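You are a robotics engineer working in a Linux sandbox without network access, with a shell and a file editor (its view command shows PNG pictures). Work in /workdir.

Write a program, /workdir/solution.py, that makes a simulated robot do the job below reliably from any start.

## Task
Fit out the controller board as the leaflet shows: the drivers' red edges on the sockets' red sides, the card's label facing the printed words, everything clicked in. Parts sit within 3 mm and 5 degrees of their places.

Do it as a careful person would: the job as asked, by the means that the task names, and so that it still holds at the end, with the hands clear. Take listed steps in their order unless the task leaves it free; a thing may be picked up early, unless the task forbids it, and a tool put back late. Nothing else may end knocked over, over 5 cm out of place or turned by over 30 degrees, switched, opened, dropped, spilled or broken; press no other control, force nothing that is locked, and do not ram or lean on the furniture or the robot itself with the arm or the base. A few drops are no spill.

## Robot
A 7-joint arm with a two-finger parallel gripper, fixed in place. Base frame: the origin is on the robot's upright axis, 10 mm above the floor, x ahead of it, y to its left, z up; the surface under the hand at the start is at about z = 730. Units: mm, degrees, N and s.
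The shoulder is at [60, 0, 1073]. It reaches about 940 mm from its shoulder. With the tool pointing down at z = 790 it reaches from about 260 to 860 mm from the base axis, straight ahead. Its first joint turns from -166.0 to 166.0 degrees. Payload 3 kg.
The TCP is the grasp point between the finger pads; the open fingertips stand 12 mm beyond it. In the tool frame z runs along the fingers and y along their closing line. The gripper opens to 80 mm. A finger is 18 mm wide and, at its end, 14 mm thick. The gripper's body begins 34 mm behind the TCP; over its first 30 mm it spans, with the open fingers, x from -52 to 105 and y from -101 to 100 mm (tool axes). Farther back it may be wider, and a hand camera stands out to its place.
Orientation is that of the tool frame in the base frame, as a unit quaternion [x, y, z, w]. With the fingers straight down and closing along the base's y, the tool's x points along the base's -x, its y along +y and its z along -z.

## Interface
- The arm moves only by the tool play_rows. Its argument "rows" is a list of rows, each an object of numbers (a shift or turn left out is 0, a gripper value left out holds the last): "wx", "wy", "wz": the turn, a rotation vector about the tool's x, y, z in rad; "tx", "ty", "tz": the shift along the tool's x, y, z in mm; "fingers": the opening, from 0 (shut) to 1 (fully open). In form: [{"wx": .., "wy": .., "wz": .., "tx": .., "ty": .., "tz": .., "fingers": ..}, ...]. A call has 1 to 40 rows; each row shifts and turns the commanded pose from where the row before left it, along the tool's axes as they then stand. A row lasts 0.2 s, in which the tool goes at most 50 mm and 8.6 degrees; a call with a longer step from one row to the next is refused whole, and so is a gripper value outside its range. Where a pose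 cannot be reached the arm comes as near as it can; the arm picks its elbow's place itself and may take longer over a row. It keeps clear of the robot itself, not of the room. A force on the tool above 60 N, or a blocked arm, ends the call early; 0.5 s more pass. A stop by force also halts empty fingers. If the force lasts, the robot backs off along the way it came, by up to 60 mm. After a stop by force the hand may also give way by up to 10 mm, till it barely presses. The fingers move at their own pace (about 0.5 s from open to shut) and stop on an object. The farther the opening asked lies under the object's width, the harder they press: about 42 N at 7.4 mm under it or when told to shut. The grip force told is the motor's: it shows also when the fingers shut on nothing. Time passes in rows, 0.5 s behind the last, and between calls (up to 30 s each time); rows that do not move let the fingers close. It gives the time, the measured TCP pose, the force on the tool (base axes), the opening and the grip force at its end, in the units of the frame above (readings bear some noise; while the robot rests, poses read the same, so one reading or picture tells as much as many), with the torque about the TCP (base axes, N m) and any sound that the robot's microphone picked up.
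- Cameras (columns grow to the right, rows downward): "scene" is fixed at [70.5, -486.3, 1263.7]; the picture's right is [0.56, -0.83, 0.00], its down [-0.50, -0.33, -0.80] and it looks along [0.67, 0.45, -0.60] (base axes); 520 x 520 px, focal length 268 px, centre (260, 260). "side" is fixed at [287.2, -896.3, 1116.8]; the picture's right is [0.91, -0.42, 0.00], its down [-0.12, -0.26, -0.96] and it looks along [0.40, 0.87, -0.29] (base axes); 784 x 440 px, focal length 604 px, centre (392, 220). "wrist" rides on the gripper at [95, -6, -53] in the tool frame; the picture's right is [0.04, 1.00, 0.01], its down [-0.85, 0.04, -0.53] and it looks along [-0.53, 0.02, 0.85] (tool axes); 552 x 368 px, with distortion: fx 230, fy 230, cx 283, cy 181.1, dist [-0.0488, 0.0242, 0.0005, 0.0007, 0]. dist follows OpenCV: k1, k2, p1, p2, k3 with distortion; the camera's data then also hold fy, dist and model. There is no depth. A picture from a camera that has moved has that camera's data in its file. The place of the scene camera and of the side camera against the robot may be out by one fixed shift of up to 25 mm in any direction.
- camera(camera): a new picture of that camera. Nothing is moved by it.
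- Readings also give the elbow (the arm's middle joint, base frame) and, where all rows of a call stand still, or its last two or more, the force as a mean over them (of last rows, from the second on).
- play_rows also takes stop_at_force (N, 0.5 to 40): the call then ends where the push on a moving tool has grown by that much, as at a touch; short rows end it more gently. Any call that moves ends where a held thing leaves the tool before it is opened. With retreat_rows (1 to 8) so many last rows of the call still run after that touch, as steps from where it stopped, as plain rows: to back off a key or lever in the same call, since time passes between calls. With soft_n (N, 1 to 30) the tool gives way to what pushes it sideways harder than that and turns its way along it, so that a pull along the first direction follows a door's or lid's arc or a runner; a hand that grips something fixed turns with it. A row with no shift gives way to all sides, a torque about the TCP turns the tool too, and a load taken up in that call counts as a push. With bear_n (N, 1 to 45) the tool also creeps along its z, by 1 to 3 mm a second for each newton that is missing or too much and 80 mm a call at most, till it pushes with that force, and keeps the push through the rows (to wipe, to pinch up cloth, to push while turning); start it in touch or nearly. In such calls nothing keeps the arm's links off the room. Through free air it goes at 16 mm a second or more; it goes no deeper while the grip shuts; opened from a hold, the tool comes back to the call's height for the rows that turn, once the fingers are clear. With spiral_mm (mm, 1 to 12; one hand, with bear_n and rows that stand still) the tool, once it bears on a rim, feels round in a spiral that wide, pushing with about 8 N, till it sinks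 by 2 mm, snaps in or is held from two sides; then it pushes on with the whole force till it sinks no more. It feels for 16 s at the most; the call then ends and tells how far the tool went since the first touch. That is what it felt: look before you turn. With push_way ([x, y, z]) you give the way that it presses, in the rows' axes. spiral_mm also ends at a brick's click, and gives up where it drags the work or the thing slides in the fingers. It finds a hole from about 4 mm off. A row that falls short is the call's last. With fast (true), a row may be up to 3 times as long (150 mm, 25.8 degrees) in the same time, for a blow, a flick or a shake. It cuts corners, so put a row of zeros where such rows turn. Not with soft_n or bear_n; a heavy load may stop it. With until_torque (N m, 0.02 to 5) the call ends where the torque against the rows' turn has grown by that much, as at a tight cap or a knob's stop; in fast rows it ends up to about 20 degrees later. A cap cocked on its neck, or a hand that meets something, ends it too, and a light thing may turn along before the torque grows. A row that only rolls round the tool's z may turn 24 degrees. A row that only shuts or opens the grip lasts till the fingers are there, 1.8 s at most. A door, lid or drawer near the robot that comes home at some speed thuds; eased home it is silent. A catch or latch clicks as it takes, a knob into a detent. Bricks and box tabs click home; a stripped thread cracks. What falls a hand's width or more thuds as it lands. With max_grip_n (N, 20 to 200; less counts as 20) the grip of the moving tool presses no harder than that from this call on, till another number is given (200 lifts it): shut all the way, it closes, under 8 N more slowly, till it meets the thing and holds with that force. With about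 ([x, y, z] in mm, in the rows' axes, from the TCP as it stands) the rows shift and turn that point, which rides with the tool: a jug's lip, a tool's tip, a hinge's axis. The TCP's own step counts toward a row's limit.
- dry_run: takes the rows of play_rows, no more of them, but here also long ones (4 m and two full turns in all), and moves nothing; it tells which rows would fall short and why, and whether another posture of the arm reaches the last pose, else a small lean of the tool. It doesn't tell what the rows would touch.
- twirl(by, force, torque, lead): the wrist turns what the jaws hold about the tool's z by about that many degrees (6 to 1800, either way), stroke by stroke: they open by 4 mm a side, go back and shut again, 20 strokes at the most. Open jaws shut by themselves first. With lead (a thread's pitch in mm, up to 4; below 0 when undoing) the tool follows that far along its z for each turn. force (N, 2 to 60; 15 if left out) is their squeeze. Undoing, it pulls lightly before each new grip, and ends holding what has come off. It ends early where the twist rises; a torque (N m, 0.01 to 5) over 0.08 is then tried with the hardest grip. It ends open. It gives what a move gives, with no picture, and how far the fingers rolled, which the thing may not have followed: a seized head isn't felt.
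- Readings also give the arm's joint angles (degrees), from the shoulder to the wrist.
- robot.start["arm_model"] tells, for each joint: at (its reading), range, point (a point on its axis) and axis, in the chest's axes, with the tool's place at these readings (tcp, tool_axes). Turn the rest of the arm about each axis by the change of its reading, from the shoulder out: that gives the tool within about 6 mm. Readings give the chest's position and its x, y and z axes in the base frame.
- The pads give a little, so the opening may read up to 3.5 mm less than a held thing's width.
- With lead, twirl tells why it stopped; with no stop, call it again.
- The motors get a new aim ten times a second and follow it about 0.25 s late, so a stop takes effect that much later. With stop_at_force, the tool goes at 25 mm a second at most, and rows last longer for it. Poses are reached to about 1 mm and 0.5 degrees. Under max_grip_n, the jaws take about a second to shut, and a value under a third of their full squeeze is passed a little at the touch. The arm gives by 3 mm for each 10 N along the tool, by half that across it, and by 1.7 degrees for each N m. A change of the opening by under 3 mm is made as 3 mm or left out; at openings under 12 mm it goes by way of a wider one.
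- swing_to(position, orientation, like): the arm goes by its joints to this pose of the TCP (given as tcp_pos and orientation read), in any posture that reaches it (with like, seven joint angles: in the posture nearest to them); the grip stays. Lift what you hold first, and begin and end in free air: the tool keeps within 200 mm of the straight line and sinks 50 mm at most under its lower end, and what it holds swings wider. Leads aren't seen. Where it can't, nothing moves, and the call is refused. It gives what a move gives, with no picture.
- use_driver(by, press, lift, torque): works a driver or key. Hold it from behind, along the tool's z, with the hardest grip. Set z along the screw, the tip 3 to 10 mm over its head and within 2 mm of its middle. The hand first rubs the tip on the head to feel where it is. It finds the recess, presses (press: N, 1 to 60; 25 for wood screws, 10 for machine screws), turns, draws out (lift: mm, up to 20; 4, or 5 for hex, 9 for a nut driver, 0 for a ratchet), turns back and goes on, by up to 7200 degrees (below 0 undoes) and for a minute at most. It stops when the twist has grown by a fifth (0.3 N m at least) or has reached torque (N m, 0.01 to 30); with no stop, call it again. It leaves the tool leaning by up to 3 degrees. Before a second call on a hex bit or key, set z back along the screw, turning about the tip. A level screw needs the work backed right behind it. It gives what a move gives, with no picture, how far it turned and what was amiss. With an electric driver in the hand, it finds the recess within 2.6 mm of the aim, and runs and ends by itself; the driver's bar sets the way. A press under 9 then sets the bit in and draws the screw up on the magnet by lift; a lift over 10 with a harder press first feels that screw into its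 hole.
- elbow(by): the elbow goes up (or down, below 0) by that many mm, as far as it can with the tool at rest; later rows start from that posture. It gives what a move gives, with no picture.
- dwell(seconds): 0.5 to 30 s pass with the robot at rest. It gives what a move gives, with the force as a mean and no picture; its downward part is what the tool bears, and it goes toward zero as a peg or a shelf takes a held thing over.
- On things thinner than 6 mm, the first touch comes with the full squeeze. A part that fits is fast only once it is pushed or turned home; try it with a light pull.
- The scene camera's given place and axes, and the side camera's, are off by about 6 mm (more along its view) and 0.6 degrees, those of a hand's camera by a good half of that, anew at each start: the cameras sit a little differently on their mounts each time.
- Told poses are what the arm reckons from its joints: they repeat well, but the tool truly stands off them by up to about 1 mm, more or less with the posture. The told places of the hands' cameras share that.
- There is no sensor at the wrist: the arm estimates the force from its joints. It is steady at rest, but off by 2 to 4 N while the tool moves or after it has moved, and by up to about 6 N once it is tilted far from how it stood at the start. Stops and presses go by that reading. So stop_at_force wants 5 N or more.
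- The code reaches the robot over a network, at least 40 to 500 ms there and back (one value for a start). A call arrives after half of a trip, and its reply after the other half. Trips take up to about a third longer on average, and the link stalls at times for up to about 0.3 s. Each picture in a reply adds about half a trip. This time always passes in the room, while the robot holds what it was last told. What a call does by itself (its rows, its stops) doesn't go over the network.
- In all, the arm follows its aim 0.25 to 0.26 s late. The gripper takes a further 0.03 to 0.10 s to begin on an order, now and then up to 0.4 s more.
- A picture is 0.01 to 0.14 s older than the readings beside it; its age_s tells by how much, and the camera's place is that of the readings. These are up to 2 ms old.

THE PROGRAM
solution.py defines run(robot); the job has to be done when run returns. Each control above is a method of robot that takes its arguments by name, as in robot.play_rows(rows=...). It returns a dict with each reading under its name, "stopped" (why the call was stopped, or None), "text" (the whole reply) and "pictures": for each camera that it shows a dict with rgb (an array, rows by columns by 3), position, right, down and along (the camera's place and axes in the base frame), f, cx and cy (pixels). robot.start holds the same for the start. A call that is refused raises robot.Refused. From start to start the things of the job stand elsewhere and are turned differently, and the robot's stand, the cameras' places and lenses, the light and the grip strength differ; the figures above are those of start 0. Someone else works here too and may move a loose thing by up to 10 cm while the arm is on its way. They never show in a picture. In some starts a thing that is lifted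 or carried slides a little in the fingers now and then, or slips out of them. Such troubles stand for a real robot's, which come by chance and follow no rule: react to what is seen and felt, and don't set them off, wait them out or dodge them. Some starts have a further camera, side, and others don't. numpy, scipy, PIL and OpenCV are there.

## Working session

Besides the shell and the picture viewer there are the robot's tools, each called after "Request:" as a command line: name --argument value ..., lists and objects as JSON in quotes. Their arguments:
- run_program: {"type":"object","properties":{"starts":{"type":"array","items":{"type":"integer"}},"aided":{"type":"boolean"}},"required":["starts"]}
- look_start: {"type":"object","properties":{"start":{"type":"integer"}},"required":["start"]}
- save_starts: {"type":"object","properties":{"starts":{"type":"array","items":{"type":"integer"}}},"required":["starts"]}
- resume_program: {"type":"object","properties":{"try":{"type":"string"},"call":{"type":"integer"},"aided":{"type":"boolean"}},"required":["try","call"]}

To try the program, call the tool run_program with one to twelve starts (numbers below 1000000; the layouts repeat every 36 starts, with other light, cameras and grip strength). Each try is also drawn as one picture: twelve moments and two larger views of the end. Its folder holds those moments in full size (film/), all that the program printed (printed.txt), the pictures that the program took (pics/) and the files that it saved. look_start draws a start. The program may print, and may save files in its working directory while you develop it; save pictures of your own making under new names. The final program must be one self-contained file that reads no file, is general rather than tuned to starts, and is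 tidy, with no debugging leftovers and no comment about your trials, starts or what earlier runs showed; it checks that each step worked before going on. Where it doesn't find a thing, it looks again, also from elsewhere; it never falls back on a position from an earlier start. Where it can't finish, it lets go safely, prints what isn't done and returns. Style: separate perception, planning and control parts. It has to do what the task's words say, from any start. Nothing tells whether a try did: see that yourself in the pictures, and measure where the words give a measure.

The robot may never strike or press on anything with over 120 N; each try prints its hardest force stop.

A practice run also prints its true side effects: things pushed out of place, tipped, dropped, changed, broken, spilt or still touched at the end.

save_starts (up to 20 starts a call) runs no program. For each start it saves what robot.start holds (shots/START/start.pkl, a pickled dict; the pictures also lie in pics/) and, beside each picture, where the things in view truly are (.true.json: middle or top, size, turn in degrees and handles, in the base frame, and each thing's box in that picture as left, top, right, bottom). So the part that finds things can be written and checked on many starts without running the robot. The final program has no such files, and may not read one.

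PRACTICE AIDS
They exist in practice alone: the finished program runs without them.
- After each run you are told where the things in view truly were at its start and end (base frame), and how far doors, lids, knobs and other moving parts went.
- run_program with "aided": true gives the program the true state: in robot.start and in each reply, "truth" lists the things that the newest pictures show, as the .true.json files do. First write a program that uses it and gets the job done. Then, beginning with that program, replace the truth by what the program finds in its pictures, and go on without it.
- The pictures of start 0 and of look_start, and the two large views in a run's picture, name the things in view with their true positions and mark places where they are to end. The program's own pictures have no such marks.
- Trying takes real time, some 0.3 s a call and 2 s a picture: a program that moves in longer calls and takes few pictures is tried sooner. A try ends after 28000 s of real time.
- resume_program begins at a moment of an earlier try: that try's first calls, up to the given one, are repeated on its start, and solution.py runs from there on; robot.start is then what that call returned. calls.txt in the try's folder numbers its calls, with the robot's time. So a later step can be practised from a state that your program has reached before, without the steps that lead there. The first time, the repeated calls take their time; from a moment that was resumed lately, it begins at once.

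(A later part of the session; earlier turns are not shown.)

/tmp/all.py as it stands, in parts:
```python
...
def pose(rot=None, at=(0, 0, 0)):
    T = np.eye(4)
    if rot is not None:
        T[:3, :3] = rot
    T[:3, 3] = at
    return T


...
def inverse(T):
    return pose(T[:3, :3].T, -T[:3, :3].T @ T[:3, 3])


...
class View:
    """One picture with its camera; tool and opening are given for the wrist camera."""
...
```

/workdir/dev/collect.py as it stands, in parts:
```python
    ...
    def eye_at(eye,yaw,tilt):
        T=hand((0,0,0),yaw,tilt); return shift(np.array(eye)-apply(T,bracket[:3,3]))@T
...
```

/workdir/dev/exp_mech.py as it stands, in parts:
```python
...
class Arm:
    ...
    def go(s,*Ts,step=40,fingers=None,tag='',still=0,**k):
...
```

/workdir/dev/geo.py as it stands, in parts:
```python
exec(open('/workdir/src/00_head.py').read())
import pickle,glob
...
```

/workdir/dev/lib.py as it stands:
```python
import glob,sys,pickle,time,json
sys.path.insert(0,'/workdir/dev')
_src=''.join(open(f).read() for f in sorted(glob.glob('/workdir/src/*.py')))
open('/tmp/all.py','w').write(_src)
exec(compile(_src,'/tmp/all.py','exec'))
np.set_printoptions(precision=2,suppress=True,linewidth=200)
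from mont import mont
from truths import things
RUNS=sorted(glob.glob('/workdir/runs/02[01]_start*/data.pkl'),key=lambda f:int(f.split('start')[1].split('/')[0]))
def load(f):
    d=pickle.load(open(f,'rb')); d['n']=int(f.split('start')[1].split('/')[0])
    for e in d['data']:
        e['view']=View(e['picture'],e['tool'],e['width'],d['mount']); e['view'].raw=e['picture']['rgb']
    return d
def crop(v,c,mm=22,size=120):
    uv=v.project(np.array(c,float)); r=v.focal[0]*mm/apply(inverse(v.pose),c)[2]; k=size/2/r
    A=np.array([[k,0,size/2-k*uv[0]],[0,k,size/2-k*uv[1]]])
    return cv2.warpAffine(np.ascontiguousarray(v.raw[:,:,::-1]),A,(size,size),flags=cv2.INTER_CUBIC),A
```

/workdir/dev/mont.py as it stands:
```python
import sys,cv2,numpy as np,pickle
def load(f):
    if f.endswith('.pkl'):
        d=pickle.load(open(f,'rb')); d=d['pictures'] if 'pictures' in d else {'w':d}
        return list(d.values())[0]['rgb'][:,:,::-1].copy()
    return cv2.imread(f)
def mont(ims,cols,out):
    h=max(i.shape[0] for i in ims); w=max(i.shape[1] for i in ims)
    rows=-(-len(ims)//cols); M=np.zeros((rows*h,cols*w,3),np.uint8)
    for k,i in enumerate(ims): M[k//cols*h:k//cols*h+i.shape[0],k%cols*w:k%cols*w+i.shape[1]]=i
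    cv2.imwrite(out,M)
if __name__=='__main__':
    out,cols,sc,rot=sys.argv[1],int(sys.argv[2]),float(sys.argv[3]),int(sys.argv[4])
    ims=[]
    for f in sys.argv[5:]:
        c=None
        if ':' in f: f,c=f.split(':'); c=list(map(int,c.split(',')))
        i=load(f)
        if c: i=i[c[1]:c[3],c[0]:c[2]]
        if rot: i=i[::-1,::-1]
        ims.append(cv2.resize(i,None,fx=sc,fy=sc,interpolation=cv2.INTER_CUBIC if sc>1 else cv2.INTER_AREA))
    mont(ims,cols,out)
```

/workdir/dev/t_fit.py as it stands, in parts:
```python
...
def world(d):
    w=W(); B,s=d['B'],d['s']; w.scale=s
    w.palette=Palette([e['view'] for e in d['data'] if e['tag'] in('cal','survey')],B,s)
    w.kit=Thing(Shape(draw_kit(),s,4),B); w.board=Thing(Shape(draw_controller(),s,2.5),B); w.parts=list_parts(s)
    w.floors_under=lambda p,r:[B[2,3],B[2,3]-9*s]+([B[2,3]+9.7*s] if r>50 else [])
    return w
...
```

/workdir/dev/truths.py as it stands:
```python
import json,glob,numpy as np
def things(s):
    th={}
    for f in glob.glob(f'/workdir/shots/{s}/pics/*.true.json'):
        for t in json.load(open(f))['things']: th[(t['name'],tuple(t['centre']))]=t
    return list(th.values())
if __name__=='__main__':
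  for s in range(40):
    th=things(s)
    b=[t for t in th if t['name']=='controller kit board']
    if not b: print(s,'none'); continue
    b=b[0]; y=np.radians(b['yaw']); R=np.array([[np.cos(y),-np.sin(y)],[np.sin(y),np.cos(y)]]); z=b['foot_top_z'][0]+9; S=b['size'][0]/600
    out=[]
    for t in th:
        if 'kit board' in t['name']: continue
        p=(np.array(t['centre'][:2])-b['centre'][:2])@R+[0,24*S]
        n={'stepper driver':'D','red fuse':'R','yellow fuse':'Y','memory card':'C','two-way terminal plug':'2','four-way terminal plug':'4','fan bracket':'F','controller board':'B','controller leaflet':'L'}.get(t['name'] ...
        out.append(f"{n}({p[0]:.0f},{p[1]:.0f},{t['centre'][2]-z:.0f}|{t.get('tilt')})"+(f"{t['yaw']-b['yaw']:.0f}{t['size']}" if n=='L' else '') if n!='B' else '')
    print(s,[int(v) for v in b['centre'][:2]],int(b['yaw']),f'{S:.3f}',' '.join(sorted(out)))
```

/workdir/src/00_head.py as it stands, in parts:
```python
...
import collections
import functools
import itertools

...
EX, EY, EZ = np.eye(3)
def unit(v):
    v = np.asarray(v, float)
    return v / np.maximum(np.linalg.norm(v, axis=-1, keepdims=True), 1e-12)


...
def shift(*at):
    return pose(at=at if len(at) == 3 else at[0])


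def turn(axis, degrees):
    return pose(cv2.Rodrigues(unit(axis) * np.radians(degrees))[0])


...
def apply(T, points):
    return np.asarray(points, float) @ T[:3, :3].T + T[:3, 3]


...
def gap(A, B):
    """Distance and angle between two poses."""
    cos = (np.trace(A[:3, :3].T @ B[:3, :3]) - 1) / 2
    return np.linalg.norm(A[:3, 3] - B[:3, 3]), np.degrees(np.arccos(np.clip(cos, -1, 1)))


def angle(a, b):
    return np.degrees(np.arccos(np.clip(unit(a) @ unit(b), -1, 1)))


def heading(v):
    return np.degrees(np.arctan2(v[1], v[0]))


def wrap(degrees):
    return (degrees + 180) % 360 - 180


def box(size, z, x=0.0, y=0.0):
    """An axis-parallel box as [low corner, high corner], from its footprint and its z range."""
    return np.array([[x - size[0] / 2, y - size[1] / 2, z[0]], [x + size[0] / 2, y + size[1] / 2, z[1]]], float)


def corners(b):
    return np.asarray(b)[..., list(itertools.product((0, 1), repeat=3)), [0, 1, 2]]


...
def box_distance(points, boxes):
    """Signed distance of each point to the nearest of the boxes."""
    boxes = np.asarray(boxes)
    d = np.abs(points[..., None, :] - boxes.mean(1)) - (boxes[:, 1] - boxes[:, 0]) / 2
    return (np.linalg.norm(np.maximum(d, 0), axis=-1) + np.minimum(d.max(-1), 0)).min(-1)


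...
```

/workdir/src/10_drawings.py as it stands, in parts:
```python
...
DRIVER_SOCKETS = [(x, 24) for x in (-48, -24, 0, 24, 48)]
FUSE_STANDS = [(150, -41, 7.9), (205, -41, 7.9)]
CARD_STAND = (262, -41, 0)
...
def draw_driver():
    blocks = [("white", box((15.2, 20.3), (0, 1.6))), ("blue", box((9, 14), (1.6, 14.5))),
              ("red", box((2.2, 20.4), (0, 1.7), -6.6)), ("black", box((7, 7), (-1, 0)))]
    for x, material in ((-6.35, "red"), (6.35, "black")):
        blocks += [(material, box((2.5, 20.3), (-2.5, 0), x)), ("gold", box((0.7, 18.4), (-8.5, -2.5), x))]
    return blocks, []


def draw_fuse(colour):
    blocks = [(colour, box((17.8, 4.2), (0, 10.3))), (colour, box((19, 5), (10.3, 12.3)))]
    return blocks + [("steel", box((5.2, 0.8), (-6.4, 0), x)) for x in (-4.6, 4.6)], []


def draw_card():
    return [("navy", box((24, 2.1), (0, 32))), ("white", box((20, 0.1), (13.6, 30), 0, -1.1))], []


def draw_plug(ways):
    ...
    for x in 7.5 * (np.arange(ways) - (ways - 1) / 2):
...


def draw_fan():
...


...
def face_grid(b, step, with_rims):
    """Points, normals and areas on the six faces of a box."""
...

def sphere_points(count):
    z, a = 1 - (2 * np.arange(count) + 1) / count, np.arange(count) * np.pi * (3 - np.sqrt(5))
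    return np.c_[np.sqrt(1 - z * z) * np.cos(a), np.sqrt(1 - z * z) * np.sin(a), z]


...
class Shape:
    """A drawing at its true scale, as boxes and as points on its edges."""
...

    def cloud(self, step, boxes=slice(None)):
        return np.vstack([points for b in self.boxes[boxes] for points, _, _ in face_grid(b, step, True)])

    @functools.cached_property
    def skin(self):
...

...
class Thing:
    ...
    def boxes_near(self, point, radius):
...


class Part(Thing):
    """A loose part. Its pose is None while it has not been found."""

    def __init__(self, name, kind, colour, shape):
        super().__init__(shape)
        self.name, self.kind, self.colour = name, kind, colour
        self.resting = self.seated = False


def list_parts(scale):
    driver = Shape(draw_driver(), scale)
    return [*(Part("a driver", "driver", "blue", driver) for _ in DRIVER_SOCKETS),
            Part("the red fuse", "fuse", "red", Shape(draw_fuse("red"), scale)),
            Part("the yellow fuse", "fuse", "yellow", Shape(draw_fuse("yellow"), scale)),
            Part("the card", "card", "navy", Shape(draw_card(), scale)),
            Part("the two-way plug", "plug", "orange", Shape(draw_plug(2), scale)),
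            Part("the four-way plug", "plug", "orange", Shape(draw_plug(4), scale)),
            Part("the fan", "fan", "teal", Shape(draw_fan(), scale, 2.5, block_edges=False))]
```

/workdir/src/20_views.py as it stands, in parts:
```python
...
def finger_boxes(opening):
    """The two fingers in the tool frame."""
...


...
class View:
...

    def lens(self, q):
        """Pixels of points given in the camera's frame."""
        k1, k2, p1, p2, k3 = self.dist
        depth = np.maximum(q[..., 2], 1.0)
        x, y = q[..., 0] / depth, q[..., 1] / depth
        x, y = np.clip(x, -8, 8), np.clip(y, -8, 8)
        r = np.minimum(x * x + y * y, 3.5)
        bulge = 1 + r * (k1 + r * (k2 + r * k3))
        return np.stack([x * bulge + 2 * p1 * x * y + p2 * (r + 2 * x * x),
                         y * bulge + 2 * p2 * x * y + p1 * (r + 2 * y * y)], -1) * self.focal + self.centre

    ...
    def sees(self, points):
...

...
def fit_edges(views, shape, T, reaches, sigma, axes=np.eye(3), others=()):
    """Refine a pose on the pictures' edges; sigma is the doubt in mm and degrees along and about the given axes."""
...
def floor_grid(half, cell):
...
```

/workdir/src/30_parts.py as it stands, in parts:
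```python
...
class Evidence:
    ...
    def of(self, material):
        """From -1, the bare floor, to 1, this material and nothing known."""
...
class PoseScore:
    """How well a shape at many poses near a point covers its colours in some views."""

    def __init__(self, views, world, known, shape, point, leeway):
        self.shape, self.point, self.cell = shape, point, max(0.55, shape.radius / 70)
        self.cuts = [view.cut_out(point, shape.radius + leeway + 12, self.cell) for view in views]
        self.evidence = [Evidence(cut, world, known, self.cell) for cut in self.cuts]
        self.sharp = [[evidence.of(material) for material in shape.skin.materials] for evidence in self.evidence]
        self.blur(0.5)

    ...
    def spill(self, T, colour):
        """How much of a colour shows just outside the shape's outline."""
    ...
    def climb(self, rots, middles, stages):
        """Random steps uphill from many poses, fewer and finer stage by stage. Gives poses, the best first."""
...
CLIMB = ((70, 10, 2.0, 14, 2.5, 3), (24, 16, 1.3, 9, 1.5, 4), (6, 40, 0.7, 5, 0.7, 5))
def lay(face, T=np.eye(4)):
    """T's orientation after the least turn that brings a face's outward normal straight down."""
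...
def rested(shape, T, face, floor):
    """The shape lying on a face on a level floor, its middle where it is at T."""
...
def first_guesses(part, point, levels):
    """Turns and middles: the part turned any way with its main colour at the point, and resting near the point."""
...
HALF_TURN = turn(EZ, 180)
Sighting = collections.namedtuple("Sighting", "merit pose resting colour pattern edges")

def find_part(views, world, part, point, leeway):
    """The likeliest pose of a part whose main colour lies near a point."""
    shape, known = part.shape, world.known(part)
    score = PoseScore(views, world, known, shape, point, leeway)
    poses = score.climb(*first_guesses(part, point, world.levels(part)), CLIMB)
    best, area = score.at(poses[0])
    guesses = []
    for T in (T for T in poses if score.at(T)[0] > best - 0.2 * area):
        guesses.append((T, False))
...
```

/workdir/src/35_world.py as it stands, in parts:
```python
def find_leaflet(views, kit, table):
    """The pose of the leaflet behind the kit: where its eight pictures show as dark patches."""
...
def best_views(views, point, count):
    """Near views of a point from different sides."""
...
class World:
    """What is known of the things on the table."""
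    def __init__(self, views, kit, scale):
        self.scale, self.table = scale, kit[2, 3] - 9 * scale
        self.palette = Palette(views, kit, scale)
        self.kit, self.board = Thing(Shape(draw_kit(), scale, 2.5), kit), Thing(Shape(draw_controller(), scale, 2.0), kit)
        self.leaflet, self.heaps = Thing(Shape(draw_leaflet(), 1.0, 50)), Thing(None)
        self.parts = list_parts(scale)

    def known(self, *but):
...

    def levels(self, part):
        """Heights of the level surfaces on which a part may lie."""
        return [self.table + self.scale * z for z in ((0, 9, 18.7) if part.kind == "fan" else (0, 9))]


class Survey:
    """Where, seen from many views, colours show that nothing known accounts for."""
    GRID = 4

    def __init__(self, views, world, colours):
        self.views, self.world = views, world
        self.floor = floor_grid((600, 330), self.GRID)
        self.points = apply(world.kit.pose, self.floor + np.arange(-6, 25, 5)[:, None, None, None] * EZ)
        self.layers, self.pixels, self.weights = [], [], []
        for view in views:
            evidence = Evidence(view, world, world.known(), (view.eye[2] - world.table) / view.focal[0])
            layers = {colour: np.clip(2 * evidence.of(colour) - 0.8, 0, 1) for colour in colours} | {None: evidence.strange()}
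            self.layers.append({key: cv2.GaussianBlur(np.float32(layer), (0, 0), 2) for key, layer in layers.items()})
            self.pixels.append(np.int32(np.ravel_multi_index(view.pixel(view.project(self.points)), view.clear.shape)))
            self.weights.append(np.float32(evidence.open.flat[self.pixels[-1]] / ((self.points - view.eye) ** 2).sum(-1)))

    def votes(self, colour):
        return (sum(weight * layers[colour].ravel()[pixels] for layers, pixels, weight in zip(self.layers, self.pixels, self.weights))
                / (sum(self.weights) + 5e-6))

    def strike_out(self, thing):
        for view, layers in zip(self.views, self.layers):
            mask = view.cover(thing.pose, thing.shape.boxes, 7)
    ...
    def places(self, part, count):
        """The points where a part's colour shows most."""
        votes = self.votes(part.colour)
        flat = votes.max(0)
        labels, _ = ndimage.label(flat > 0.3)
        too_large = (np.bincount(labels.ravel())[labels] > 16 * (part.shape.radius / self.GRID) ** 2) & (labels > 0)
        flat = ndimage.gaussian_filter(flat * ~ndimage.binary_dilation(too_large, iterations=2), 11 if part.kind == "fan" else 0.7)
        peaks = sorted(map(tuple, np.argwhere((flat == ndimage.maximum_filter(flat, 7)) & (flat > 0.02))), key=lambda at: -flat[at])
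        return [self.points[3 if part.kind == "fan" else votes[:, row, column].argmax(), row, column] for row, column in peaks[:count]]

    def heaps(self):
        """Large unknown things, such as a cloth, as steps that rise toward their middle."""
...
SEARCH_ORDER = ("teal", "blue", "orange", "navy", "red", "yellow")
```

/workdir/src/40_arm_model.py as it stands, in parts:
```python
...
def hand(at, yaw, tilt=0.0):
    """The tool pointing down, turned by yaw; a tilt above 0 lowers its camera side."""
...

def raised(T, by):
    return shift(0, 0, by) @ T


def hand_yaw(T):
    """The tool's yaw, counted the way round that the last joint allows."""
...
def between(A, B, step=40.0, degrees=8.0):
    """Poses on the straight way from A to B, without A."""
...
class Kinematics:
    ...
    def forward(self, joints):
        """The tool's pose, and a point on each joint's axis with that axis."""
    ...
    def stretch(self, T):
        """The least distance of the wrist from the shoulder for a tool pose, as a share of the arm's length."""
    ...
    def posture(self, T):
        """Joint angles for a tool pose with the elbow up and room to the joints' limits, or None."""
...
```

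```bash
cd /workdir && cat > /tmp/v.py <<'E'
exec(open('/workdir/dev/lib.py').read())
o=[]
for n in range(40):
    st=pickle.load(open(f'shots/{n}/start.pkl','rb')); T=pose(Rotation.from_quat(st['orientation']).as_matrix(),st['tcp_pos']); p=st['pictures']['wrist']
    b=inverse(T)@View(p).told; o.append([*b[:3,3],np.degrees(np.arctan2(-b[0,2],b[2,2])),p['f'],*p['rgb'].shape[:2],*st['tcp_pos']])
o=np.array(o); print(o.min(0),o.max(0),o.mean(0),o.std(0),sep='\n')
for f in RUNS:
    d=pickle.load(open(f,'rb')); e=d['data'][0]; b=inverse(e['tool'])@View(e['picture']).told; print(b[:3,3],(b@d['mount'])[:3,3])
E
python3 /tmp/v.py
```

```text
[  84.6    -6.6   -52.2    29.13  185.7   368.    552.    106.2  -294.    987.1 ]
[  94.99    6.3   -45.9    39.01  259.8   368.    552.    523.9   482.3  1097.8 ]
[  90.24   -0.3   -49.62   33.98  223.07  368.    552.    401.81   96.62 1034.24]
[  2.69   3.71   1.65   3.12  17.67   0.     0.    91.95 201.05  29.87]
[ 94.85  -5.08 -51.67] [ 93.03  -7.49 -53.  ]
[ 92.94  -2.59 -50.63] [ 90.64  -7.14 -49.83]
[ 92.31   1.94 -50.49] [ 90.55   4.55 -46.7 ]
[ 89.43   2.88 -48.95] [ 95.7   -0.01 -51.99]
[ 89.11   5.03 -49.32] [ 90.39   3.34 -51.48]
[ 91.79   3.26 -46.84] [ 92.94   1.55 -43.52]
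[ 92.77   5.51 -47.83] [ 93.22   5.99 -51.22]
[ 88.87   1.52 -48.46] [ 90.28   4.34 -47.02]
[ 86.14  -1.54 -49.59] [ 89.47  -1.11 -53.45]
[ 87.08   2.5  -51.16] [ 89.44   2.   -55.25]
[ 91.96   1.3  -52.36] [ 89.7    1.14 -51.4 ]
[ 92.07   1.46 -52.04] [ 94.53   0.16 -54.25]
[ 87.26  -1.13 -47.67] [ 88.53  -1.96 -49.67]
[ 90.55  -2.52 -48.95] [ 92.61  -4.12 -49.84]
```

```bash
cd /workdir && python3 - <<'E'
p='src/10_drawings.py'; s=open(p).read()
s=s.replace('''    def cloud(self, step, boxes=slice(None)):
        return np.vstack([points for b in self.boxes[boxes] for points, _, _ in face_grid(b, step, True)])

''','')
s=s.replace('''def sphere_points''','''def box_points(boxes, step):
    return np.unique(np.vstack([points for b in boxes for points, _, _ in face_grid(b, step, True)]).round(3), axis=0)


def sphere_points''')
s=s[:s.index('class Part(Thing)')]+'''class Part(Thing):
    """A loose part. Its pose is None while it is in the hand or has not been found."""

    def __init__(self, kind, colour, shape):
        super().__init__(shape)
        self.kind, self.colour = kind, colour
        self.resting = self.seated = False


class Seat:
    """A place on the controller for parts of one shape; they enter it depth mm above home."""

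    def __init__(self, name, shape, home, depth):
        self.name, self.shape, self.home, self.depth = name, shape, home, depth
        self.part = None


def list_kit(scale):
    """The parts and their seats in the leaflet's order."""
    driver = Shape(draw_driver(), scale)
    rows = [(f"driver {i + 1}", "driver", "blue", driver, (*at, 20.5), 6) for i, at in enumerate(DRIVER_SOCKETS)]
    rows += [("the red fuse", "fuse", "red", Shape(draw_fuse("red"), scale), (-68, -28, 18.4), 6.4),
             ("the yellow fuse", "fuse", "yellow", Shape(draw_fuse("yellow"), scale), (-36, -28, 18.4), 6.4),
             ("the card", "card", "navy", Shape(draw_card(), scale), (0, -28, 9.5), 13),
             ("the two-way plug", "plug", "orange", Shape(draw_plug(2), scale), (32, -28, 18.4), 8),
             ("the four-way plug", "plug", "orange", Shape(draw_plug(4), scale), (66, -28, 18.4), 8),
             ("the fan", "fan", "teal", Shape(draw_fan(), scale, 2.5, block_edges=False), (0, 24, 43.5), 7.5)]
    return ([Part(kind, colour, shape) for _, kind, colour, shape, _, _ in rows],
            [Seat(name, shape, shift(scale * np.array(at)), scale * depth) for name, _, _, shape, at, depth in rows])
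'''
open(p,'w').write(s)

p='src/30_parts.py'; s=open(p).read()
s=s[:s.index('def find_part')]+'''class Finder:
    """Fits a part to some views of the place round a point."""

    def __init__(self, views, world, part, point):
        self.views, self.world, self.part, self.point, self.shape = views, world, part, point, part.shape
        self.score = PoseScore(views, world, world.known(part), part.shape, point)
        near = [(thing.pose, thing.boxes_near(point, part.shape.radius + 35)) for thing in world.known(part)]
        self.near = [(T, boxes) for T, boxes in near if len(boxes)]

    def search(self):
        """The likeliest of all poses."""
        levels = self.world.levels(self.part)
        poses = self.score.climb(*first_guesses(self.part, self.point, levels), CLIMB)
        best, area = self.score.at(poses[0])
        guesses = []
        for T in (T for T in poses if self.score.at(T)[0] > best - 0.2 * area):
            guesses.append((T, False))
            low = apply(T, self.shape.corners)[:, 2].min()
            for face, floor in itertools.product(self.shape.rests, levels):
                flat = rested(self.shape, T, face, floor)
                if (angle(T[:3, :3] @ face, -EZ) < 32 and abs(low - floor) < 7
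                        and not any(resting and np.less(gap(flat, U), (1.2, 8)).all() for U, resting in guesses)):
                    guesses.append((flat, True))
        return max((self.refine(T, resting, area) for T, resting in guesses), key=lambda sighting: sighting.merit)

    def refine(self, T, resting, area=None):
        """Fit the edges from a pose, either way round, and rate the result."""
        score, area = self.score, area or self.score.at(T)[1]
        sigma = (2, 2, 0.15, 0.2, 0.2, 6) if resting else (2, 2, 2, 8, 8, 6)
        for reaches in ((4, 3), (2.5, 2, 1.5)):
            T = max(T, T @ HALF_TURN, key=lambda U: score.at(U)[0] / area + 0.5 * score.pattern(U))
            T, edges = fit_edges(self.views, self.shape, T, reaches, sigma, others=self.near)
        hull = apply(T, np.vstack([self.shape.corners, self.shape.skin.points]))
        air = min([hull[:, 2].min() - self.world.table] + [box_distance(apply(inverse(U), hull), boxes).min() for U, boxes in self.near])
        adrift = 0 if self.world.in_slot(T) else np.clip(abs(air) - 0.8, 0, 6)
        colour, pattern = score.at(T)[0] / area, score.pattern(T)
        merit = colour + 0.5 * pattern + edges + 0.1 * resting - 0.07 * adrift - 1.5 * score.spill(T, self.part.colour)
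        return Sighting(merit, T, resting, colour, pattern, edges)


def find_hold(views, world, part, hold):
    """How a part sits in the fingers, from views taken while holding it; it can only have slid or turned between the pads."""
    middle = apply(hold, part.shape.middle)
    slips = np.array(list(itertools.product(np.arange(-9, 9.1, 1.0), np.arange(-5, 15.1, 1.0), np.arange(-40, 41, 5))))
    rots = Rotation.from_rotvec(np.radians(slips[:, 2:]) * EY).as_matrix() @ hold[:3, :3]
    middles = middle + slips[:, :1] * EX + slips[:, 1:2] * EZ
    merit = -0.012 * np.linalg.norm(slips * [1, 1, 0.3], axis=1)
    for view in views:
        score = PoseScore([view], world, world.known(part), part.shape, apply(view.tool, middle + 4 * EZ))
        merit += score(view.tool[:3, :3] @ rots, apply(view.tool, middles))[0] / max(score.at(view.tool @ hold)[1], 80) / len(views)
    best = merit.argmax()
    found = pose(rots[best], middles[best] - rots[best] @ part.shape.middle)
    found, edges = fit_edges([view.in_tool_frame() for view in views], part.shape, found, (3, 2, 1.5), (1.5, 0.3, 1.5, 0.5, 3, 0.5))
    return Sighting(merit[best] + edges, found, False, merit[best], slips[best], edges)
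'''
s=s.replace("def __init__(self, views, world, known, shape, point, leeway):","def __init__(self, views, world, known, shape, point):").replace("shape.radius + leeway + 12","shape.radius + 20")
open(p,'w').write(s)

p='src/20_views.py'; s=open(p).read()
s=s.replace('''    def lens(self, q):''','''    def in_tool_frame(self):
        view = copy.copy(self)
        view.pose = inverse(self.tool) @ self.pose
        view.eye = view.pose[:3, 3]
        return view

    def lens(self, q):''')
open(p,'w').write(s)
p='src/00_head.py'; s=open(p).read()
s=s.replace('import functools\n','import copy\nimport functools\n'); open(p,'w').write(s)

p='src/35_world.py'; s=open(p).read()
s=s.replace("        self.parts = list_parts(scale)\n","        self.parts, self.seats = list_kit(scale)\n")
old=s[s.index('    def levels'):s.index('class Survey')]
s=s.replace(old,'''    def levels(self, part):
        """Heights at which a part's foot may rest: on the table, on the wood, in or on its holder."""
        return [self.table + self.scale * z for z in (0, 9, *{"fan": [18.7], "fuse": [10.5]}.get(part.kind, []))]

    def stands(self, kind):
        """Poses of a part in the kit's holders for its kind."""
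        return [self.kit.pose @ shift(self.scale * np.array(at)) for at in {"fuse": FUSE_STANDS, "card": [CARD_STAND]}.get(kind, [])]

    def home(self, seat):
        return self.board.pose @ seat.home

    def in_slot(self, T):
        slots = self.stands("fuse") + self.stands("card") + [self.home(seat) for seat in self.seats]
        return angle(T[:3, 2], EZ) < 20 and any(gap(T, slot)[0] < 6 for slot in slots)

    def refit(self, thing, views):
        """Follow a slide of the kit or the controller. Tells whether its edges were found."""
        others = [(other.pose, other.shape.boxes) for other in self.known(thing, self.leaflet, self.heaps)]
        T, share = fit_edges(views, thing.shape, thing.pose, (7, 4, 2.5, 1.5), (3, 3, 0.01, 0.001, 0.001, 0.6), others=others)
        if share > 0.5:
            if gap(T, thing.pose)[0] > 2:
                self.kit.pose = self.board.pose = T
            thing.pose = T
        return share > 0.5


''')
s=s.replace('''    def __init__(self, views, world, colours):
        self.views, self.world = views, world
        self.floor = floor_grid((600, 330), self.GRID)
        self.points = apply(world.kit.pose, self.floor + np.arange(-6, 25, 5)[:, None, None, None] * EZ)
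''','''    def __init__(self, views, world, colours, around=None, half=(600, 330)):
        self.views, self.world = views, world
        self.floor = floor_grid(half, self.GRID) + (0 if around is None else apply(inverse(world.kit.pose), around) * [1, 1, 0])
        self.points = apply(world.kit.pose, self.floor + np.arange(-6, 37, 6)[:, None, None, None] * EZ)
''')
s=s.replace("np.clip(2 * evidence.of(colour) - 0.8, 0, 1)","np.maximum(evidence.of(colour), 0) ** 2")
s=s.replace("(flat > 0.02)","(flat > 0.015)")
s+='''

def colour_misses(views, world, part):
    """Whether the views show bare floor where a part is thought to be."""
    views = [view for view in views if view.sees(part.middle + 15 * sphere_points(8)).all() and np.linalg.norm(view.eye - part.middle) < 300]
    if not views:
        return False
    score, area = PoseScore(views, world, world.known(part), part.shape, part.middle).at(part.pose)
    return score < -0.55 * area
'''
open(p,'w').write(s)
E
cat > src/50_plan.py <<'E'


BODY = box_points([box((40, 200), (-45, -34)), box((62, 204), (-100, -45)), box((24, 60), (-75, -47), -40),
                   box((56, 30), (-80, -58), 48), box((20, 36), (-80, -50), 86), box((7, 36), (-85, -58), 99.5),
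                   box((7, 36), (-90, -66), 106.5)], 7)
WRIST = np.array([(58 * np.cos(a), 58 * np.sin(a), z) for a in np.arange(0, 6.2, 0.35) for z in range(-260, -100, 25)])
HAND_OUTLINE = np.vstack([BODY[::3], WRIST, box_points([box((18, 110), (-34, 12))], 18)])


class Terrain:
    """The height of everything known, on a 1 mm grid in the kit's frame."""
    HALF = np.array([720, 540])

    def __init__(self, world, *but):
        self.frame = inverse(world.kit.pose)
        self.heights = np.full(2 * self.HALF[::-1] + 1, world.table - world.kit.pose[2, 3], np.float32)
        blocks = np.vstack([apply(self.frame @ thing.pose, corners(thing.shape.boxes)) for thing in world.known(*but)])
        for block in sorted(blocks, key=lambda points: points[:, 2].max()):
            outline = cv2.convexHull(np.int32(np.rint(4 * (block[:, :2] + self.HALF))))
            cv2.fillConvexPoly(self.heights, outline, float(block[:, 2].max()), shift=2)
        self.widened = {0: self.heights}

    def sink(self, poses, points, margin):
        """For each pose, how far it must rise to get the points above everything within the margin."""
        if margin not in self.widened:
            brush = cv2.getStructuringElement(cv2.MORPH_ELLIPSE, (2 * margin + 1,) * 2)
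            self.widened[margin] = cv2.dilate(self.heights, brush)
        T = np.float32(self.frame @ poses)
        q = T[..., :3, :3] @ np.float32(points).T + T[..., :3, 3:]
        x, y = (np.clip(q[..., k, :] + (half + 0.5), 0, 2 * half).astype(np.int32) for k, half in enumerate(self.HALF.tolist()))
        return (self.widened[margin][y, x] - q[..., 2, :]).max(-1)

    def flight(self, poses, load):
        """For each pose, how far it must rise to pass well over everything, also over parts not yet seen."""
        points = np.vstack([HAND_OUTLINE, load])
        T = self.frame @ poses
        lowest = (T[..., 2, :3] @ points.T).min(-1) + T[..., 2, 3]
        return np.maximum(self.sink(poses, points, 22) + 10, 42 - lowest)


def pad_points(width, opening, margin):
    """The room that the fingers sweep between two openings."""
    shut, wide = finger_boxes(min(width + 2 * margin + 1.5, opening)), finger_boxes(opening)
    swept = np.stack([np.minimum(shut[:, 0], wide[:, 0]), np.maximum(shut[:, 1], wide[:, 1])], 1)
    points = box_points(swept, 2.5 + margin / 2)
    return points[box_distance(points + 0.5 * EZ, swept) > -0.1]


def grip_choices(part, scale):
    """Where the pads may close on a part: the axis, the block and a penalty."""
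    boxes, whole = part.shape.boxes, np.array([part.shape.corners.min(0), part.shape.corners.max(0)])
    if part.kind == "driver":
        board, sink = scale * box((15.2, 20.3), (-2.5, 1.6)), scale * box((9, 14), (3, 14.5))
        return [(1, board, 0), (0, board, 0), (1, sink, 0.2), (0, sink, 0.2), (2, scale * box((9, 14), (-8.5, 14.5)), 0.35)]
    if part.kind == "fuse":
        body = scale * box((19, 4.6), (3, 12.3))
        return [(0, body, 0), (1, body, 0), (2, whole, 0.4)]
    if part.kind == "card":
        top = scale * box((24, 2.1), (16, 32))
        return [(0, top, 0.05), (1, top, 0), (2, whole, 0.1)]
    return [(0, boxes[0], 0), (1, boxes[0], 0)] + ([(2, whole, 0.3)] if part.kind == "plug" else [])


def seating_hold(part, scale):
    """The part's pose in the tool frame while it is pushed home, and its width between the pads."""
    height, width = {"driver": (1.6 * scale + 13.6, 14), "fuse": (14, 5), "card": (20.5 * scale + 12, 2.1),
                     "plug": (15, 12.6), "fan": (13.8, 40)}[part.kind]
    return inverse(hand((0, 0, height), 180)), width * scale


def tilt_for(hold, face):
    """The hand's tilt that brings a face of the held part down, and by how much that face then still leans."""
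    x, y, z = hold[:3, :3] @ face
    return np.degrees(np.arctan2(x, z)), np.degrees(np.arcsin(min(abs(y), 1)))


NO_LOAD = np.zeros((0, 3))
Grasp = collections.namedtuple("Grasp", "merit tool opening width hold bite")
Place = collections.namedtuple("Place", "tool entry")


class Planner:
    """Chooses views, grasps, places and routes that keep the hand clear and in reach."""
    SETTLES = {"driver": 15, "plug": 3, "fuse": 3, "card": 3, "fan": 12}

    def __init__(self, kinematics, world):
        self.kinematics, self.world = kinematics, world
        self.bench = self.list_bench()

    def reaches(self, T, terrain=None):
        joints = self.kinematics.posture(T)
        if joints is None:
            return False
        _, points, _ = self.kinematics.forward(joints)
        forearm = points[5] + np.array([[0], [120], [240]]) * unit(points[3] - points[5])
        return forearm[0, 2] > self.world.table + 95 and (
            terrain is None or terrain.sink(np.eye(4), (forearm[:, None] + 80 * sphere_points(40)).reshape(-1, 3), 5) < 0)

    def list_bench(self):
        """Spots on the table before the kit, each with a yaw at which the hand can tip both ways; the easiest first."""
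        kit, places = self.world.kit.pose, []
        for x, y, side in itertools.product(range(-280, 281, 40), (-160, -200), (90, -90, 60, -60, 120, -120)):
            spot = apply(kit, (x, y, self.world.table - kit[2, 3]))
            yaw = heading(kit[:3, 1]) + side
            if all(self.reaches(hand(spot + 15 * EZ, yaw, tilt)) for tilt in (-55, 38)):
                strain = (abs(np.hypot(*spot[:2]) - 490) / 60 + abs(abs(wrap(yaw - heading(spot))) - 90) / 30
                          + abs(x) / 300 + (side < 0) + (y > -200) / 2 + (abs(side) != 90))
                places.append((strain, spot, yaw))
        return [place[1:] for place in sorted(places, key=lambda place: place[0])]

    def route(self, A, B, load=NO_LOAD):
        """Poses from A up, over everything and down to B, or None."""
        terrain, routes = Terrain(self.world), []
        hub = apply(self.world.kit.pose, (0, -110, 70))
        for vias in ([], [pose(A[:3, :3], hub), pose(B[:3, :3], hub)]):
            stops = [A, *vias, B]
            poses = np.array([A] + [T for pair in zip(stops, stops[1:]) for T in between(*pair, 35)])
            heights = poses[:, 2, 3] + np.maximum(terrain.flight(poses, load), 0)
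            poses[:, 2, 3] = np.minimum(np.maximum.accumulate(heights), np.maximum.accumulate(heights[::-1])[::-1])
            routes.append((heights.max() + 120 * len(vias) / 2, poses))
        for _, poses in sorted(routes, key=lambda route: route[0]):
            if self.kinematics.stretch(poses).max() < 0.985 and all(self.reaches(T) for T in poses[1::4]):
                return [poses[0], *poses, poses[-1], B]
        return None

    def viewpoints(self, point, yaw, size=0.0, load=NO_LOAD):
        """Two tool poses, as near a yaw as may be, that show a point from aslant and outside the hand's shadow."""
        terrain, options = Terrain(self.world), []
        for change in range(-165, 181, 15):
            middle = hand(point + (55 + size) * EZ, yaw + change)
            poses = np.array([middle @ shift(size - 62, side, 0) for side in (-48, 48)])
            lift = max(terrain.flight(poses, load).max(), 0)
            options.append((lift + 0.35 * abs(change), raised(poses, lift)))
        for _, poses in sorted(options, key=lambda option: option[0]):
            if all(self.reaches(raised(T, 15), terrain) for T in poses):
                return list(poses)
        return []

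    def overlook(self, eye, bracket, yaw):
        """A tool pose with the camera at or near a point, looking down, or None."""
        terrain, front = Terrain(self.world), heading(self.world.kit.pose[:3, 1])
        yaws = sorted((front, front + 180), key=lambda option: abs(hand_yaw(hand(eye, option)) - yaw)) + [heading(eye) + 175]
        for nearer, option in itertools.product((0, 40, 80, 120), yaws):
            T = eye_at(eye - nearer * unit(eye * [1, 1, 0]), option, -20, bracket)
            if terrain.flight(T, NO_LOAD) < 0 and self.reaches(raised(T, 15), terrain):
                return T
        return None

    def grasps(self, part, terrain):
        """All ways to take a part as it lies, the best first."""
        found, cloud = [], box_points(part.shape.boxes, max(2, part.shape.radius / 12))
        for axis, block, penalty in grip_choices(part, self.world.scale):
            way, centre, width = part.pose[:3, axis], apply(part.pose, block.mean(0)), block[1, axis] - block[0, axis]
            lean = 90 - angle(way, EZ)
            if abs(lean) > 42:
                continue
            roll, across = np.clip(lean, -14, 14) * (abs(lean) > 6), unit(np.cross(way, EZ))
            gripped = shift(centre) @ turn(across, roll - lean) @ shift(-centre) @ part.pose
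            tools = np.array([shift(centre + slide * across) @ turn(across, roll) @ hand((0, 0, 0), heading(way) + side, tilt) @ shift(0, 0, -5)
                              for side in (90, -90) for tilt in (-56, -52, -48, -42, -30, -15, 0, 15, 26, 33, 37) for slide in range(-10, 11, 2)])
            faces, _, cell = list(face_grid(block, 0.9, False))[2 * axis]
            wider = cloud[np.abs(cloud[:, axis] - block[:, axis].mean()) > width / 2 + 0.8]
            span = 2 * np.abs((apply(part.pose, cloud) - centre) @ gripped[:3, axis]).max() if part.kind != "fan" else width
            body = np.maximum(terrain.sink(tools, np.vstack([BODY, WRIST]), 5) + 1.5, 0)
            for margin, play, cramped in ((4, 13, 0), (2, 9, 0.1), (0, 5, 0.3)):
                lifted = tools.copy()
                lifted[:, 2, 3] += np.maximum(body, terrain.sink(tools, pad_points(width, span + play, margin), margin) + 0.6)
                into = np.linalg.inv(lifted) @ gripped
                bite = np.clip(pad_depth(into, faces) / 2.5, 0, 1).sum(1) / min(len(faces), 45 / cell)
                bite *= (pad_depth(into, wider) < -0.7).all(1)
                off = np.linalg.norm((into @ np.r_[block.mean(0), 1])[:, :3] - 5 * EZ, axis=1)
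                merit = (np.sqrt(np.minimum(bite, 1)) - 0.02 * off - 0.25 * (1 + lifted[:, 2, 2])
                         - 0.012 * abs(lean - roll) - 0.008 * abs(roll) - penalty - cramped)
                found += [Grasp(merit[i], lifted[i], span + play, width, into[i], bite[i]) for i in np.flatnonzero(bite > 0.005)]
        return sorted(found, key=lambda grasp: -grasp.merit)

    def seating_grasp(self, part, at, seat, terrain):
        """The grasp from which an upright part goes straight into its seat, or None."""
        hold, width = seating_hold(part, self.world.scale)
        if angle(at[:3, 2], EZ) > 14:
            return None
        ways = (np.eye(4), HALF_TURN)
        for (margin, play), hand_way, part_way in itertools.product(((2, 11), (0, 6)), ways, ways[:1 + (part.kind in ("fuse", "fan"))]):
            tool = at @ part_way @ inverse(hold @ hand_way)
            if (self.fits(tool, width, width + play, margin, terrain) < 0 and self.reaches(tool, terrain)
                    and self.reaches(raised(tool, 70)) and self.reaches(self.world.home(seat) @ inverse(hold @ hand_way))):
                return Grasp(1, tool, width + play, width, hold @ hand_way, 1)
        return None

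    @staticmethod
    def fits(tool, width, opening, margin, terrain):
        """How far the hand must rise from a pose to have room to open; below 0 it has."""
        return max(terrain.sink(tool, pad_points(width, opening, margin), margin) + 0.3,
                   terrain.sink(tool, np.vstack([BODY, WRIST]), 5) + 1.2)

    def on_bench(self, part, grasp, tilt, aligned, drop, terrain, places):
        """The places on the bench at which the hand can let a part go with a tilt, dropping it by drop at most."""
        for spot, yaw in places:
            tool = hand((0, 0, 0), 0, tilt)
            tool = turn(EZ, yaw - aligned * heading((tool @ grasp.hold)[:3, 2])) @ tool
            held = apply(tool @ grasp.hold, part.shape.corners)
            tool = shift(*(spot - held.mean(0))[:2], spot[2] - held[:, 2].min() + 0.3) @ tool
            lift = max(self.fits(tool, grasp.width, grasp.width + 14, 2, terrain), 0)
            room = part.kind == "fan" or max(terrain.sink(hand(spot + 18 * EZ, yaw, lean), BODY, 5) for lean in (-52, 34)) < 0
            if (lift <= drop and room and terrain.sink(tool @ grasp.hold, part.shape.skin.points, 22) < 0
                    and self.reaches(tool, terrain)):
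                yield Place(raised(tool, lift), 0)

    def stand_place(self, part, grasp, seat, terrain):
        """Where the held part can be left upright, ready for its seating grasp, or None."""
        upright, lean = tilt_for(grasp.hold, -EZ)
        settles = self.SETTLES[part.kind]
        if lean > settles or not -62 - settles < upright < 46 + settles:
            return None
        if part.kind in ("fuse", "card"):
            tools = [stand @ way @ inverse(grasp.hold) for stand in self.world.stands(part.kind) for way in (np.eye(4), HALF_TURN)]
            lifts = [max(self.fits(tool, grasp.width, grasp.width + 10, 2, terrain), 0.5) for tool in tools]
            entry = self.world.scale * (6.4 if part.kind == "fuse" else 9.8)
            places = (Place(raised(tool, lift), entry - lift) for tool, lift in zip(tools, lifts)
                      if lift < 2 and self.reaches(tool, terrain) and self.reaches(raised(tool, 60)))
        else:
            tilts = [upright - np.sign(upright) * min(left, abs(upright)) for left in np.linspace(0, settles, 4)]
            tilts = [tilt for tilt in tilts if floor_gap(part, grasp, tilt) < 0.5][:1]
            places = (place for tilt in tilts for place in self.on_bench(part, grasp, tilt, False, 0.6, terrain, self.bench))
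        return next((place for place in places if self.seating_grasp(part, stood(place, grasp), seat, terrain)), None)

    def lay_place(self, part, grasp, terrain, sideways, places):
        """Where the held part can be laid on the bench; sideways, it lies ready to be stood up. Or None."""
        faces = [face for face in part.shape.rests if abs(face[2]) < 0.35 or not sideways]
        tilt, lean = min((tilt_for(grasp.hold, face) for face in faces), key=lambda found: abs(found[0]) + 3 * found[1])
        left = abs(tilt - np.clip(tilt, -50, 33))
        if sideways and max(left, lean) > 20:
            return None
        aligned = abs((hand((0, 0, 0), 0, tilt) @ grasp.hold)[2, 2]) < 0.6
        return next(self.on_bench(part, grasp, np.clip(tilt, -50, 33), aligned, 3 if sideways else 12, terrain, places), None)

    def plan(self, part, seat, *ignored):
        """The next grasp that brings a part nearer to its seat, and what it is for: seat, stand, lay or shift."""
        terrain = Terrain(self.world, part, *ignored)
        grasp = self.seating_grasp(part, part.pose, seat, terrain) if seat else None
        if grasp:
            return grasp, "seat"
        grasps = self.grasps(part, terrain)
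        for purpose in ("stand", "lay", "shift") if seat else ("clear",):
            fit = [grasp for grasp in grasps if purpose != "stand" or self.may_stand(part, grasp)]
            if purpose == "lay":
                fit = [grasp for grasp in fit if grasp.merit > grasps[0].merit - 0.3 and part.kind != "fan"]
            for grasp in fit[:150]:
                if (self.reaches(grasp.tool, terrain) and self.reaches(raised(grasp.tool, 60))
                        and self.place(part, grasp, seat, purpose, terrain)):
                    return grasp, purpose
        return None, None

    def may_stand(self, part, grasp):
        """Whether a grasp is sure enough to stand the part up, and the hand can tip that far."""
        upright, lean = tilt_for(grasp.hold, -EZ)
        settles = self.SETTLES[part.kind]
        if lean > settles or not (abs(upright) < 30 or part.resting and grasp.opening > grasp.width + 8):
            return False
        if part.kind in ("fuse", "card"):
            return -56 < upright < 44 and (part.kind == "card" or grasp.bite > 0.05)
        return floor_gap(part, grasp, upright - np.sign(upright) * min(settles, abs(upright))) < 0.5 and grasp.bite > 0.3

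    def place(self, part, grasp, seat, purpose, terrain):
        if purpose == "stand":
            return self.stand_place(part, grasp, seat, terrain)
        places = sorted(self.bench, key=lambda place: -np.linalg.norm(place[0] - self.bench[0][0])) if purpose == "clear" else self.bench
        return self.lay_place(part, grasp, terrain, purpose == "lay", places)

    def hindrance(self, part, seat):
        """A loose part that keeps the hand from another, or None."""
        loose = [other for other in self.world.parts if other is not part and other.pose is not None and not other.seated
                 and np.linalg.norm(other.middle - part.middle) < other.shape.radius + 60]
        loose.sort(key=lambda other: np.linalg.norm(other.middle - part.middle))
        return next((other for other in loose if self.plan(part, seat, other)[0]), loose[0] if loose else None)


def pad_depth(into, points):
    """How far inside the pads' outline points lie, for many poses in the tool frame."""
    q = into[:, :3, :3] @ points.T + into[:, :3, 3:]
    return np.minimum(9 - np.abs(q[:, 0]), 8 - np.abs(q[:, 2] - 4))


def floor_gap(part, grasp, tilt):
    """How far above a level floor a held part still is when the tilted hand is as low as it may go."""
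    up = np.array([-np.sin(np.radians(tilt)), 0, -np.cos(np.radians(tilt))])
    lowest = min((BODY @ up).min() - 1.2, (corners(box((18, 0), (-4, 12))) @ up).min() - 0.3)
    return (apply(grasp.hold, part.shape.corners) @ up).min() - lowest


def stood(place, grasp):
    """The pose of a part once it has settled upright."""
    T = place.tool @ grasp.hold
    return shift(T[:3, 3]) @ lay(-EZ, T)
E
python3 - <<'E'
p='/workdir/src/40_arm_model.py'; s=open(p).read()
s=s.replace('''def raised(T, by):''','''def eye_at(eye, yaw, tilt, bracket):
    """The tool pose that has the camera, which sits at bracket in the tool frame, at a point."""
    return hand(eye, yaw, tilt) @ shift(-bracket)


def raised(T, by):''')
open(p,'w').write(s)
p='/workdir/src/50_plan.py'; s=open(p).read()
s=s.replace("def pad_points(","@functools.lru_cache(maxsize=64)\ndef pad_points(")
open(p,'w').write(s)
E
cat > dev/mkworlds.py <<'E'
exec(open('/workdir/dev/lib.py').read())
out={}
for i in map(int,sys.argv[2:]):
    d=load(RUNS[i]); B,s=d['B'],d['s']
    vs=[e['view'] for e in d['data'] if e['tag'] in('leaflet','cal','survey')]
    w=World(vs,B,s); w.leaflet.pose=find_leaflet(vs[:2],B,w.table)
    sv=Survey(vs,w,SEARCH_ORDER); al=[e['view'] for e in d['data']]; o=''
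    for part in sorted(w.parts,key=lambda p:(SEARCH_ORDER.index(p.colour),-p.shape.radius)):
        S=[]
        for point in sv.places(part,6):
            if len(best_views(vs,point,2))<2: continue
            S.append(Finder(best_views(al,point,4),w,part,point).search())
            if S[-1].merit>(1.4 if part.kind=='plug' else 1.05): break
        b=max(S,key=lambda x:x.merit,default=None); o+=' '+','.join('%.2f'%x.merit for x in S)
        if b and b.merit>.8: part.pose=b.pose; part.resting=b.resting; sv.strike_out(part)
        if part.kind=='fan': w.heaps=sv.heaps(); sv.strike_out(w.heaps)
    print(d['n'],o)
    pickle.dump(dict(B=B,s=s,leaflet=w.leaflet.pose,heaps=w.heaps.shape.boxes,parts=[(p.pose,p.resting) for p in w.parts],start={k:v for k,v in d['start'].items() if k!='pictures'}),open(f'/workdir/dev/world{d["n"]}.pkl','wb'))
E
export OMP_NUM_THREADS=1 OPENBLAS_NUM_THREADS=1; (python3 dev/mkworlds.py x 0 1 4 5 6 >/tmp/o1 2>&1 & python3 dev/mkworlds.py x 7 8 9 10 12 13 >/tmp/o2 2>&1; wait); cat /tmp/o1 /tmp/o2
cat > dev/t_plan.py <<'E'
exec(open('/workdir/dev/lib.py').read())
Palette=lambda *a:None
def tilt(T): return np.degrees(np.arctan2(-T[2,0],-T[2,2]))
for n in sys.argv[1:]:
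    d=pickle.load(open(f'/workdir/dev/world{n}.pkl','rb')); w=World([],d['B'],d['s']); w.leaflet.pose=d['leaflet']; w.heaps=Thing(Shape(([(None,b) for b in d['heaps']],[]),1),d['B'])
    for p,(T,r) in zip(w.parts,d['parts']): p.pose,p.resting=T,r
    t0=time.time(); pl=Planner(Kinematics(d['start']),w); L=lambda p:np.int32(apply(inverse(w.kit.pose),p)[:2])
    print(n,'bench',len(pl.bench),L(pl.bench[0][0]),'%.1fs'%(time.time()-t0)); at=hand(apply(w.kit.pose,[0,-100,150]),0)
    for p,seat in zip(w.parts,w.seats):
        if p.pose is None: continue
        o=f'  {p.kind} {L(p.middle)} {angle(p.pose[:3,2],EZ):.0f}:'; t0=time.time()
        for k in range(6):
            vp=pl.viewpoints(p.middle,hand_yaw(at),max(p.shape.radius-25,0))
            if not vp or pl.route(at,vp[0]) is None: o+=' NOVIEW'
            else: at=vp[1]
            g,why=pl.plan(p,seat)
            if g is None: o+=' NOPLAN'; break
            if pl.route(at,raised(g.tool,25)) is None: o+=' NOROUTE1'
            o+=f' {why}({tilt(g.tool):.0f}'; p.pose=None; load=apply(g.hold,p.shape.corners)
            if why=='seat':
                at=w.home(seat)@inverse(g.hold); o+=')'
                if pl.route(g.tool,raised(at,20),load) is None: o+=' NOROUTE2'
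                p.pose=w.home(seat); p.seated=True; break
            pc=pl.place(p,g,seat,why,Terrain(w)); o+=f'>{tilt(pc.tool):.0f} m{g.merit:.2f} b{g.bite:.2f} w{g.width:.0f})'
            if pl.route(g.tool,raised(pc.tool,10),load) is None: o+=' NOROUTE3'
            T=pc.tool@g.hold; at=pc.tool
            f=min(p.shape.rests,key=lambda f:angle(T[:3,:3]@f,-EZ))
            p.pose=stood(pc,g) if pc.entry else rested(p.shape,T,f,w.table); p.resting=True
        print(o,'%.1fs'%(time.time()-t0))
E
python3 dev/t_plan.py 0 16
```

```text
0  1.12 1.69 1.40 1.58 1.52 1.49 1.91 1.68 1.37 1.79 2.10
2  1.86 1.73 1.80 1.87 1.61 1.66 0.74,1.77 1.59 1.62 1.53 1.94
8  1.91 1.57 1.74 1.50 1.61 1.29 1.69 1.69 1.78 2.19 1.45
9  1.79 1.36 1.60 1.28 1.26 1.53 1.76 1.75 0.16,-0.02,-0.17,1.45 1.60 1.43
10  2.01 1.58 1.49 1.31 1.28 1.42 1.60 1.85 1.81 2.02 1.95
12  2.07 1.73 1.60 1.80 1.72 1.76 0.94,1.71 1.69 0.07,1.39 2.04 1.95
13  1.93 1.78 1.67 1.63 1.73 1.41 0.92,1.74 1.70  2.14 1.85
16  2.03 1.60 1.69 1.40 1.78 -0.04,1.40 1.71 1.65 1.77 1.81 1.84
19  1.96 1.47 1.63 1.67 1.62 1.40 0.70,1.63 1.57 1.55 1.77 1.55
33  1.90 1.32 1.51 1.35 1.31 0.90,1.37 1.56 1.56 1.77 1.53 1.73
34  2.06 1.55 1.47 1.37 1.72 1.40 0.68,1.70 1.61 1.88 2.01 2.06
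0 bench 83 [   0 -160] 0.6s
  driver [-144  -72] 104: lay(15>15 m0.91 b1.17 w20) stand(-56>33 m0.55 b0.67 w20) seat(0) 2.0s
  driver [-189  -10] 104: lay(15>15 m0.83 b0.93 w20) stand(-56>33 m0.55 b0.67 w20) seat(0) 2.0s
  driver [-40  97] 104: lay(-0>-0 m1.00 b1.21 w20) stand(-56>33 m0.55 b0.67 w20) seat(0) 2.0s
  driver [17 93] 104: lay(-0>-0 m1.00 b1.21 w20) stand(-56>33 m0.55 b0.67 w20) seat(0) 2.0s
  driver [-288  -50] 104: lay(-0>-0 m0.90 b1.21 w20) stand(-56>33 m0.55 b0.67 w20) seat(0) 2.0s
  fuse [273  49] 88: lay(-0>0 m0.66 b0.59 w19) stand(-48>40 m0.12 b0.16 w19) seat(-0) 1.8s
  fuse [244 -69] 88: lay(-0>-0 m0.48 b1.15 w19) stand(-48>40 m0.12 b0.16 w19) seat(0) 1.8s
  card [247 -27] 0: seat(0) 0.4s
  plug [135  82] 88: stand(26>-59 m0.86 b1.86 w15) seat(0) 1.2s
  plug [144 -82] 90: stand(26>-61 m0.83 b1.46 w30) seat(-0) 1.2s
  fan [-208   94] 4: seat(-4) 0.5s
16 bench 79 [  40 -200] 0.6s
  driver [-233   -7] 104: lay(-0>0 m0.52 b0.45 w19) stand(-56>33 m0.49 b0.58 w19) seat(-0) 2.0s
  driver [-334  -10] 104: lay(-0>-0 m0.99 b1.07 w19) stand(-56>33 m0.48 b0.58 w19) seat(0) 2.0s
  driver [-216  -89] 69: stand(-42>17 m0.85 b1.21 w14) seat(-0) 1.2s
  driver [-132   42] 104: stand(37>-52 m0.52 b0.62 w19) seat(-0) 1.2s
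  driver [-201  133] 145: lay(-0>33 m0.87 b1.09 w19) stand(-56>33 m0.48 b0.58 w19) seat(-0) 2.0s
  fuse [301   9] 88: lay(-0>-0 m0.28 b0.69 w18) stand(-48>40 m0.10 b0.14 w18) seat(0) 1.7s
  fuse [257  82] 88: lay(-0>-0 m0.46 b0.40 w18) stand(-48>40 m0.10 b0.14 w18) seat(0) 1.8s
  card [248 -67] 0: seat(0) 0.4s
  plug [ -6 106] 88: lay(-0>-0 m0.96 b2.90 w14) stand(-48>37 m0.80 b1.85 w14) seat(0) 1.9s
  plug [216  99] 88: lay(-0>0 m0.64 b3.45 w21) stand(-52>36 m0.78 b1.80 w28) seat(-0) 2.0s
  fan [-203   85] 0: seat(0) 0.5s
```

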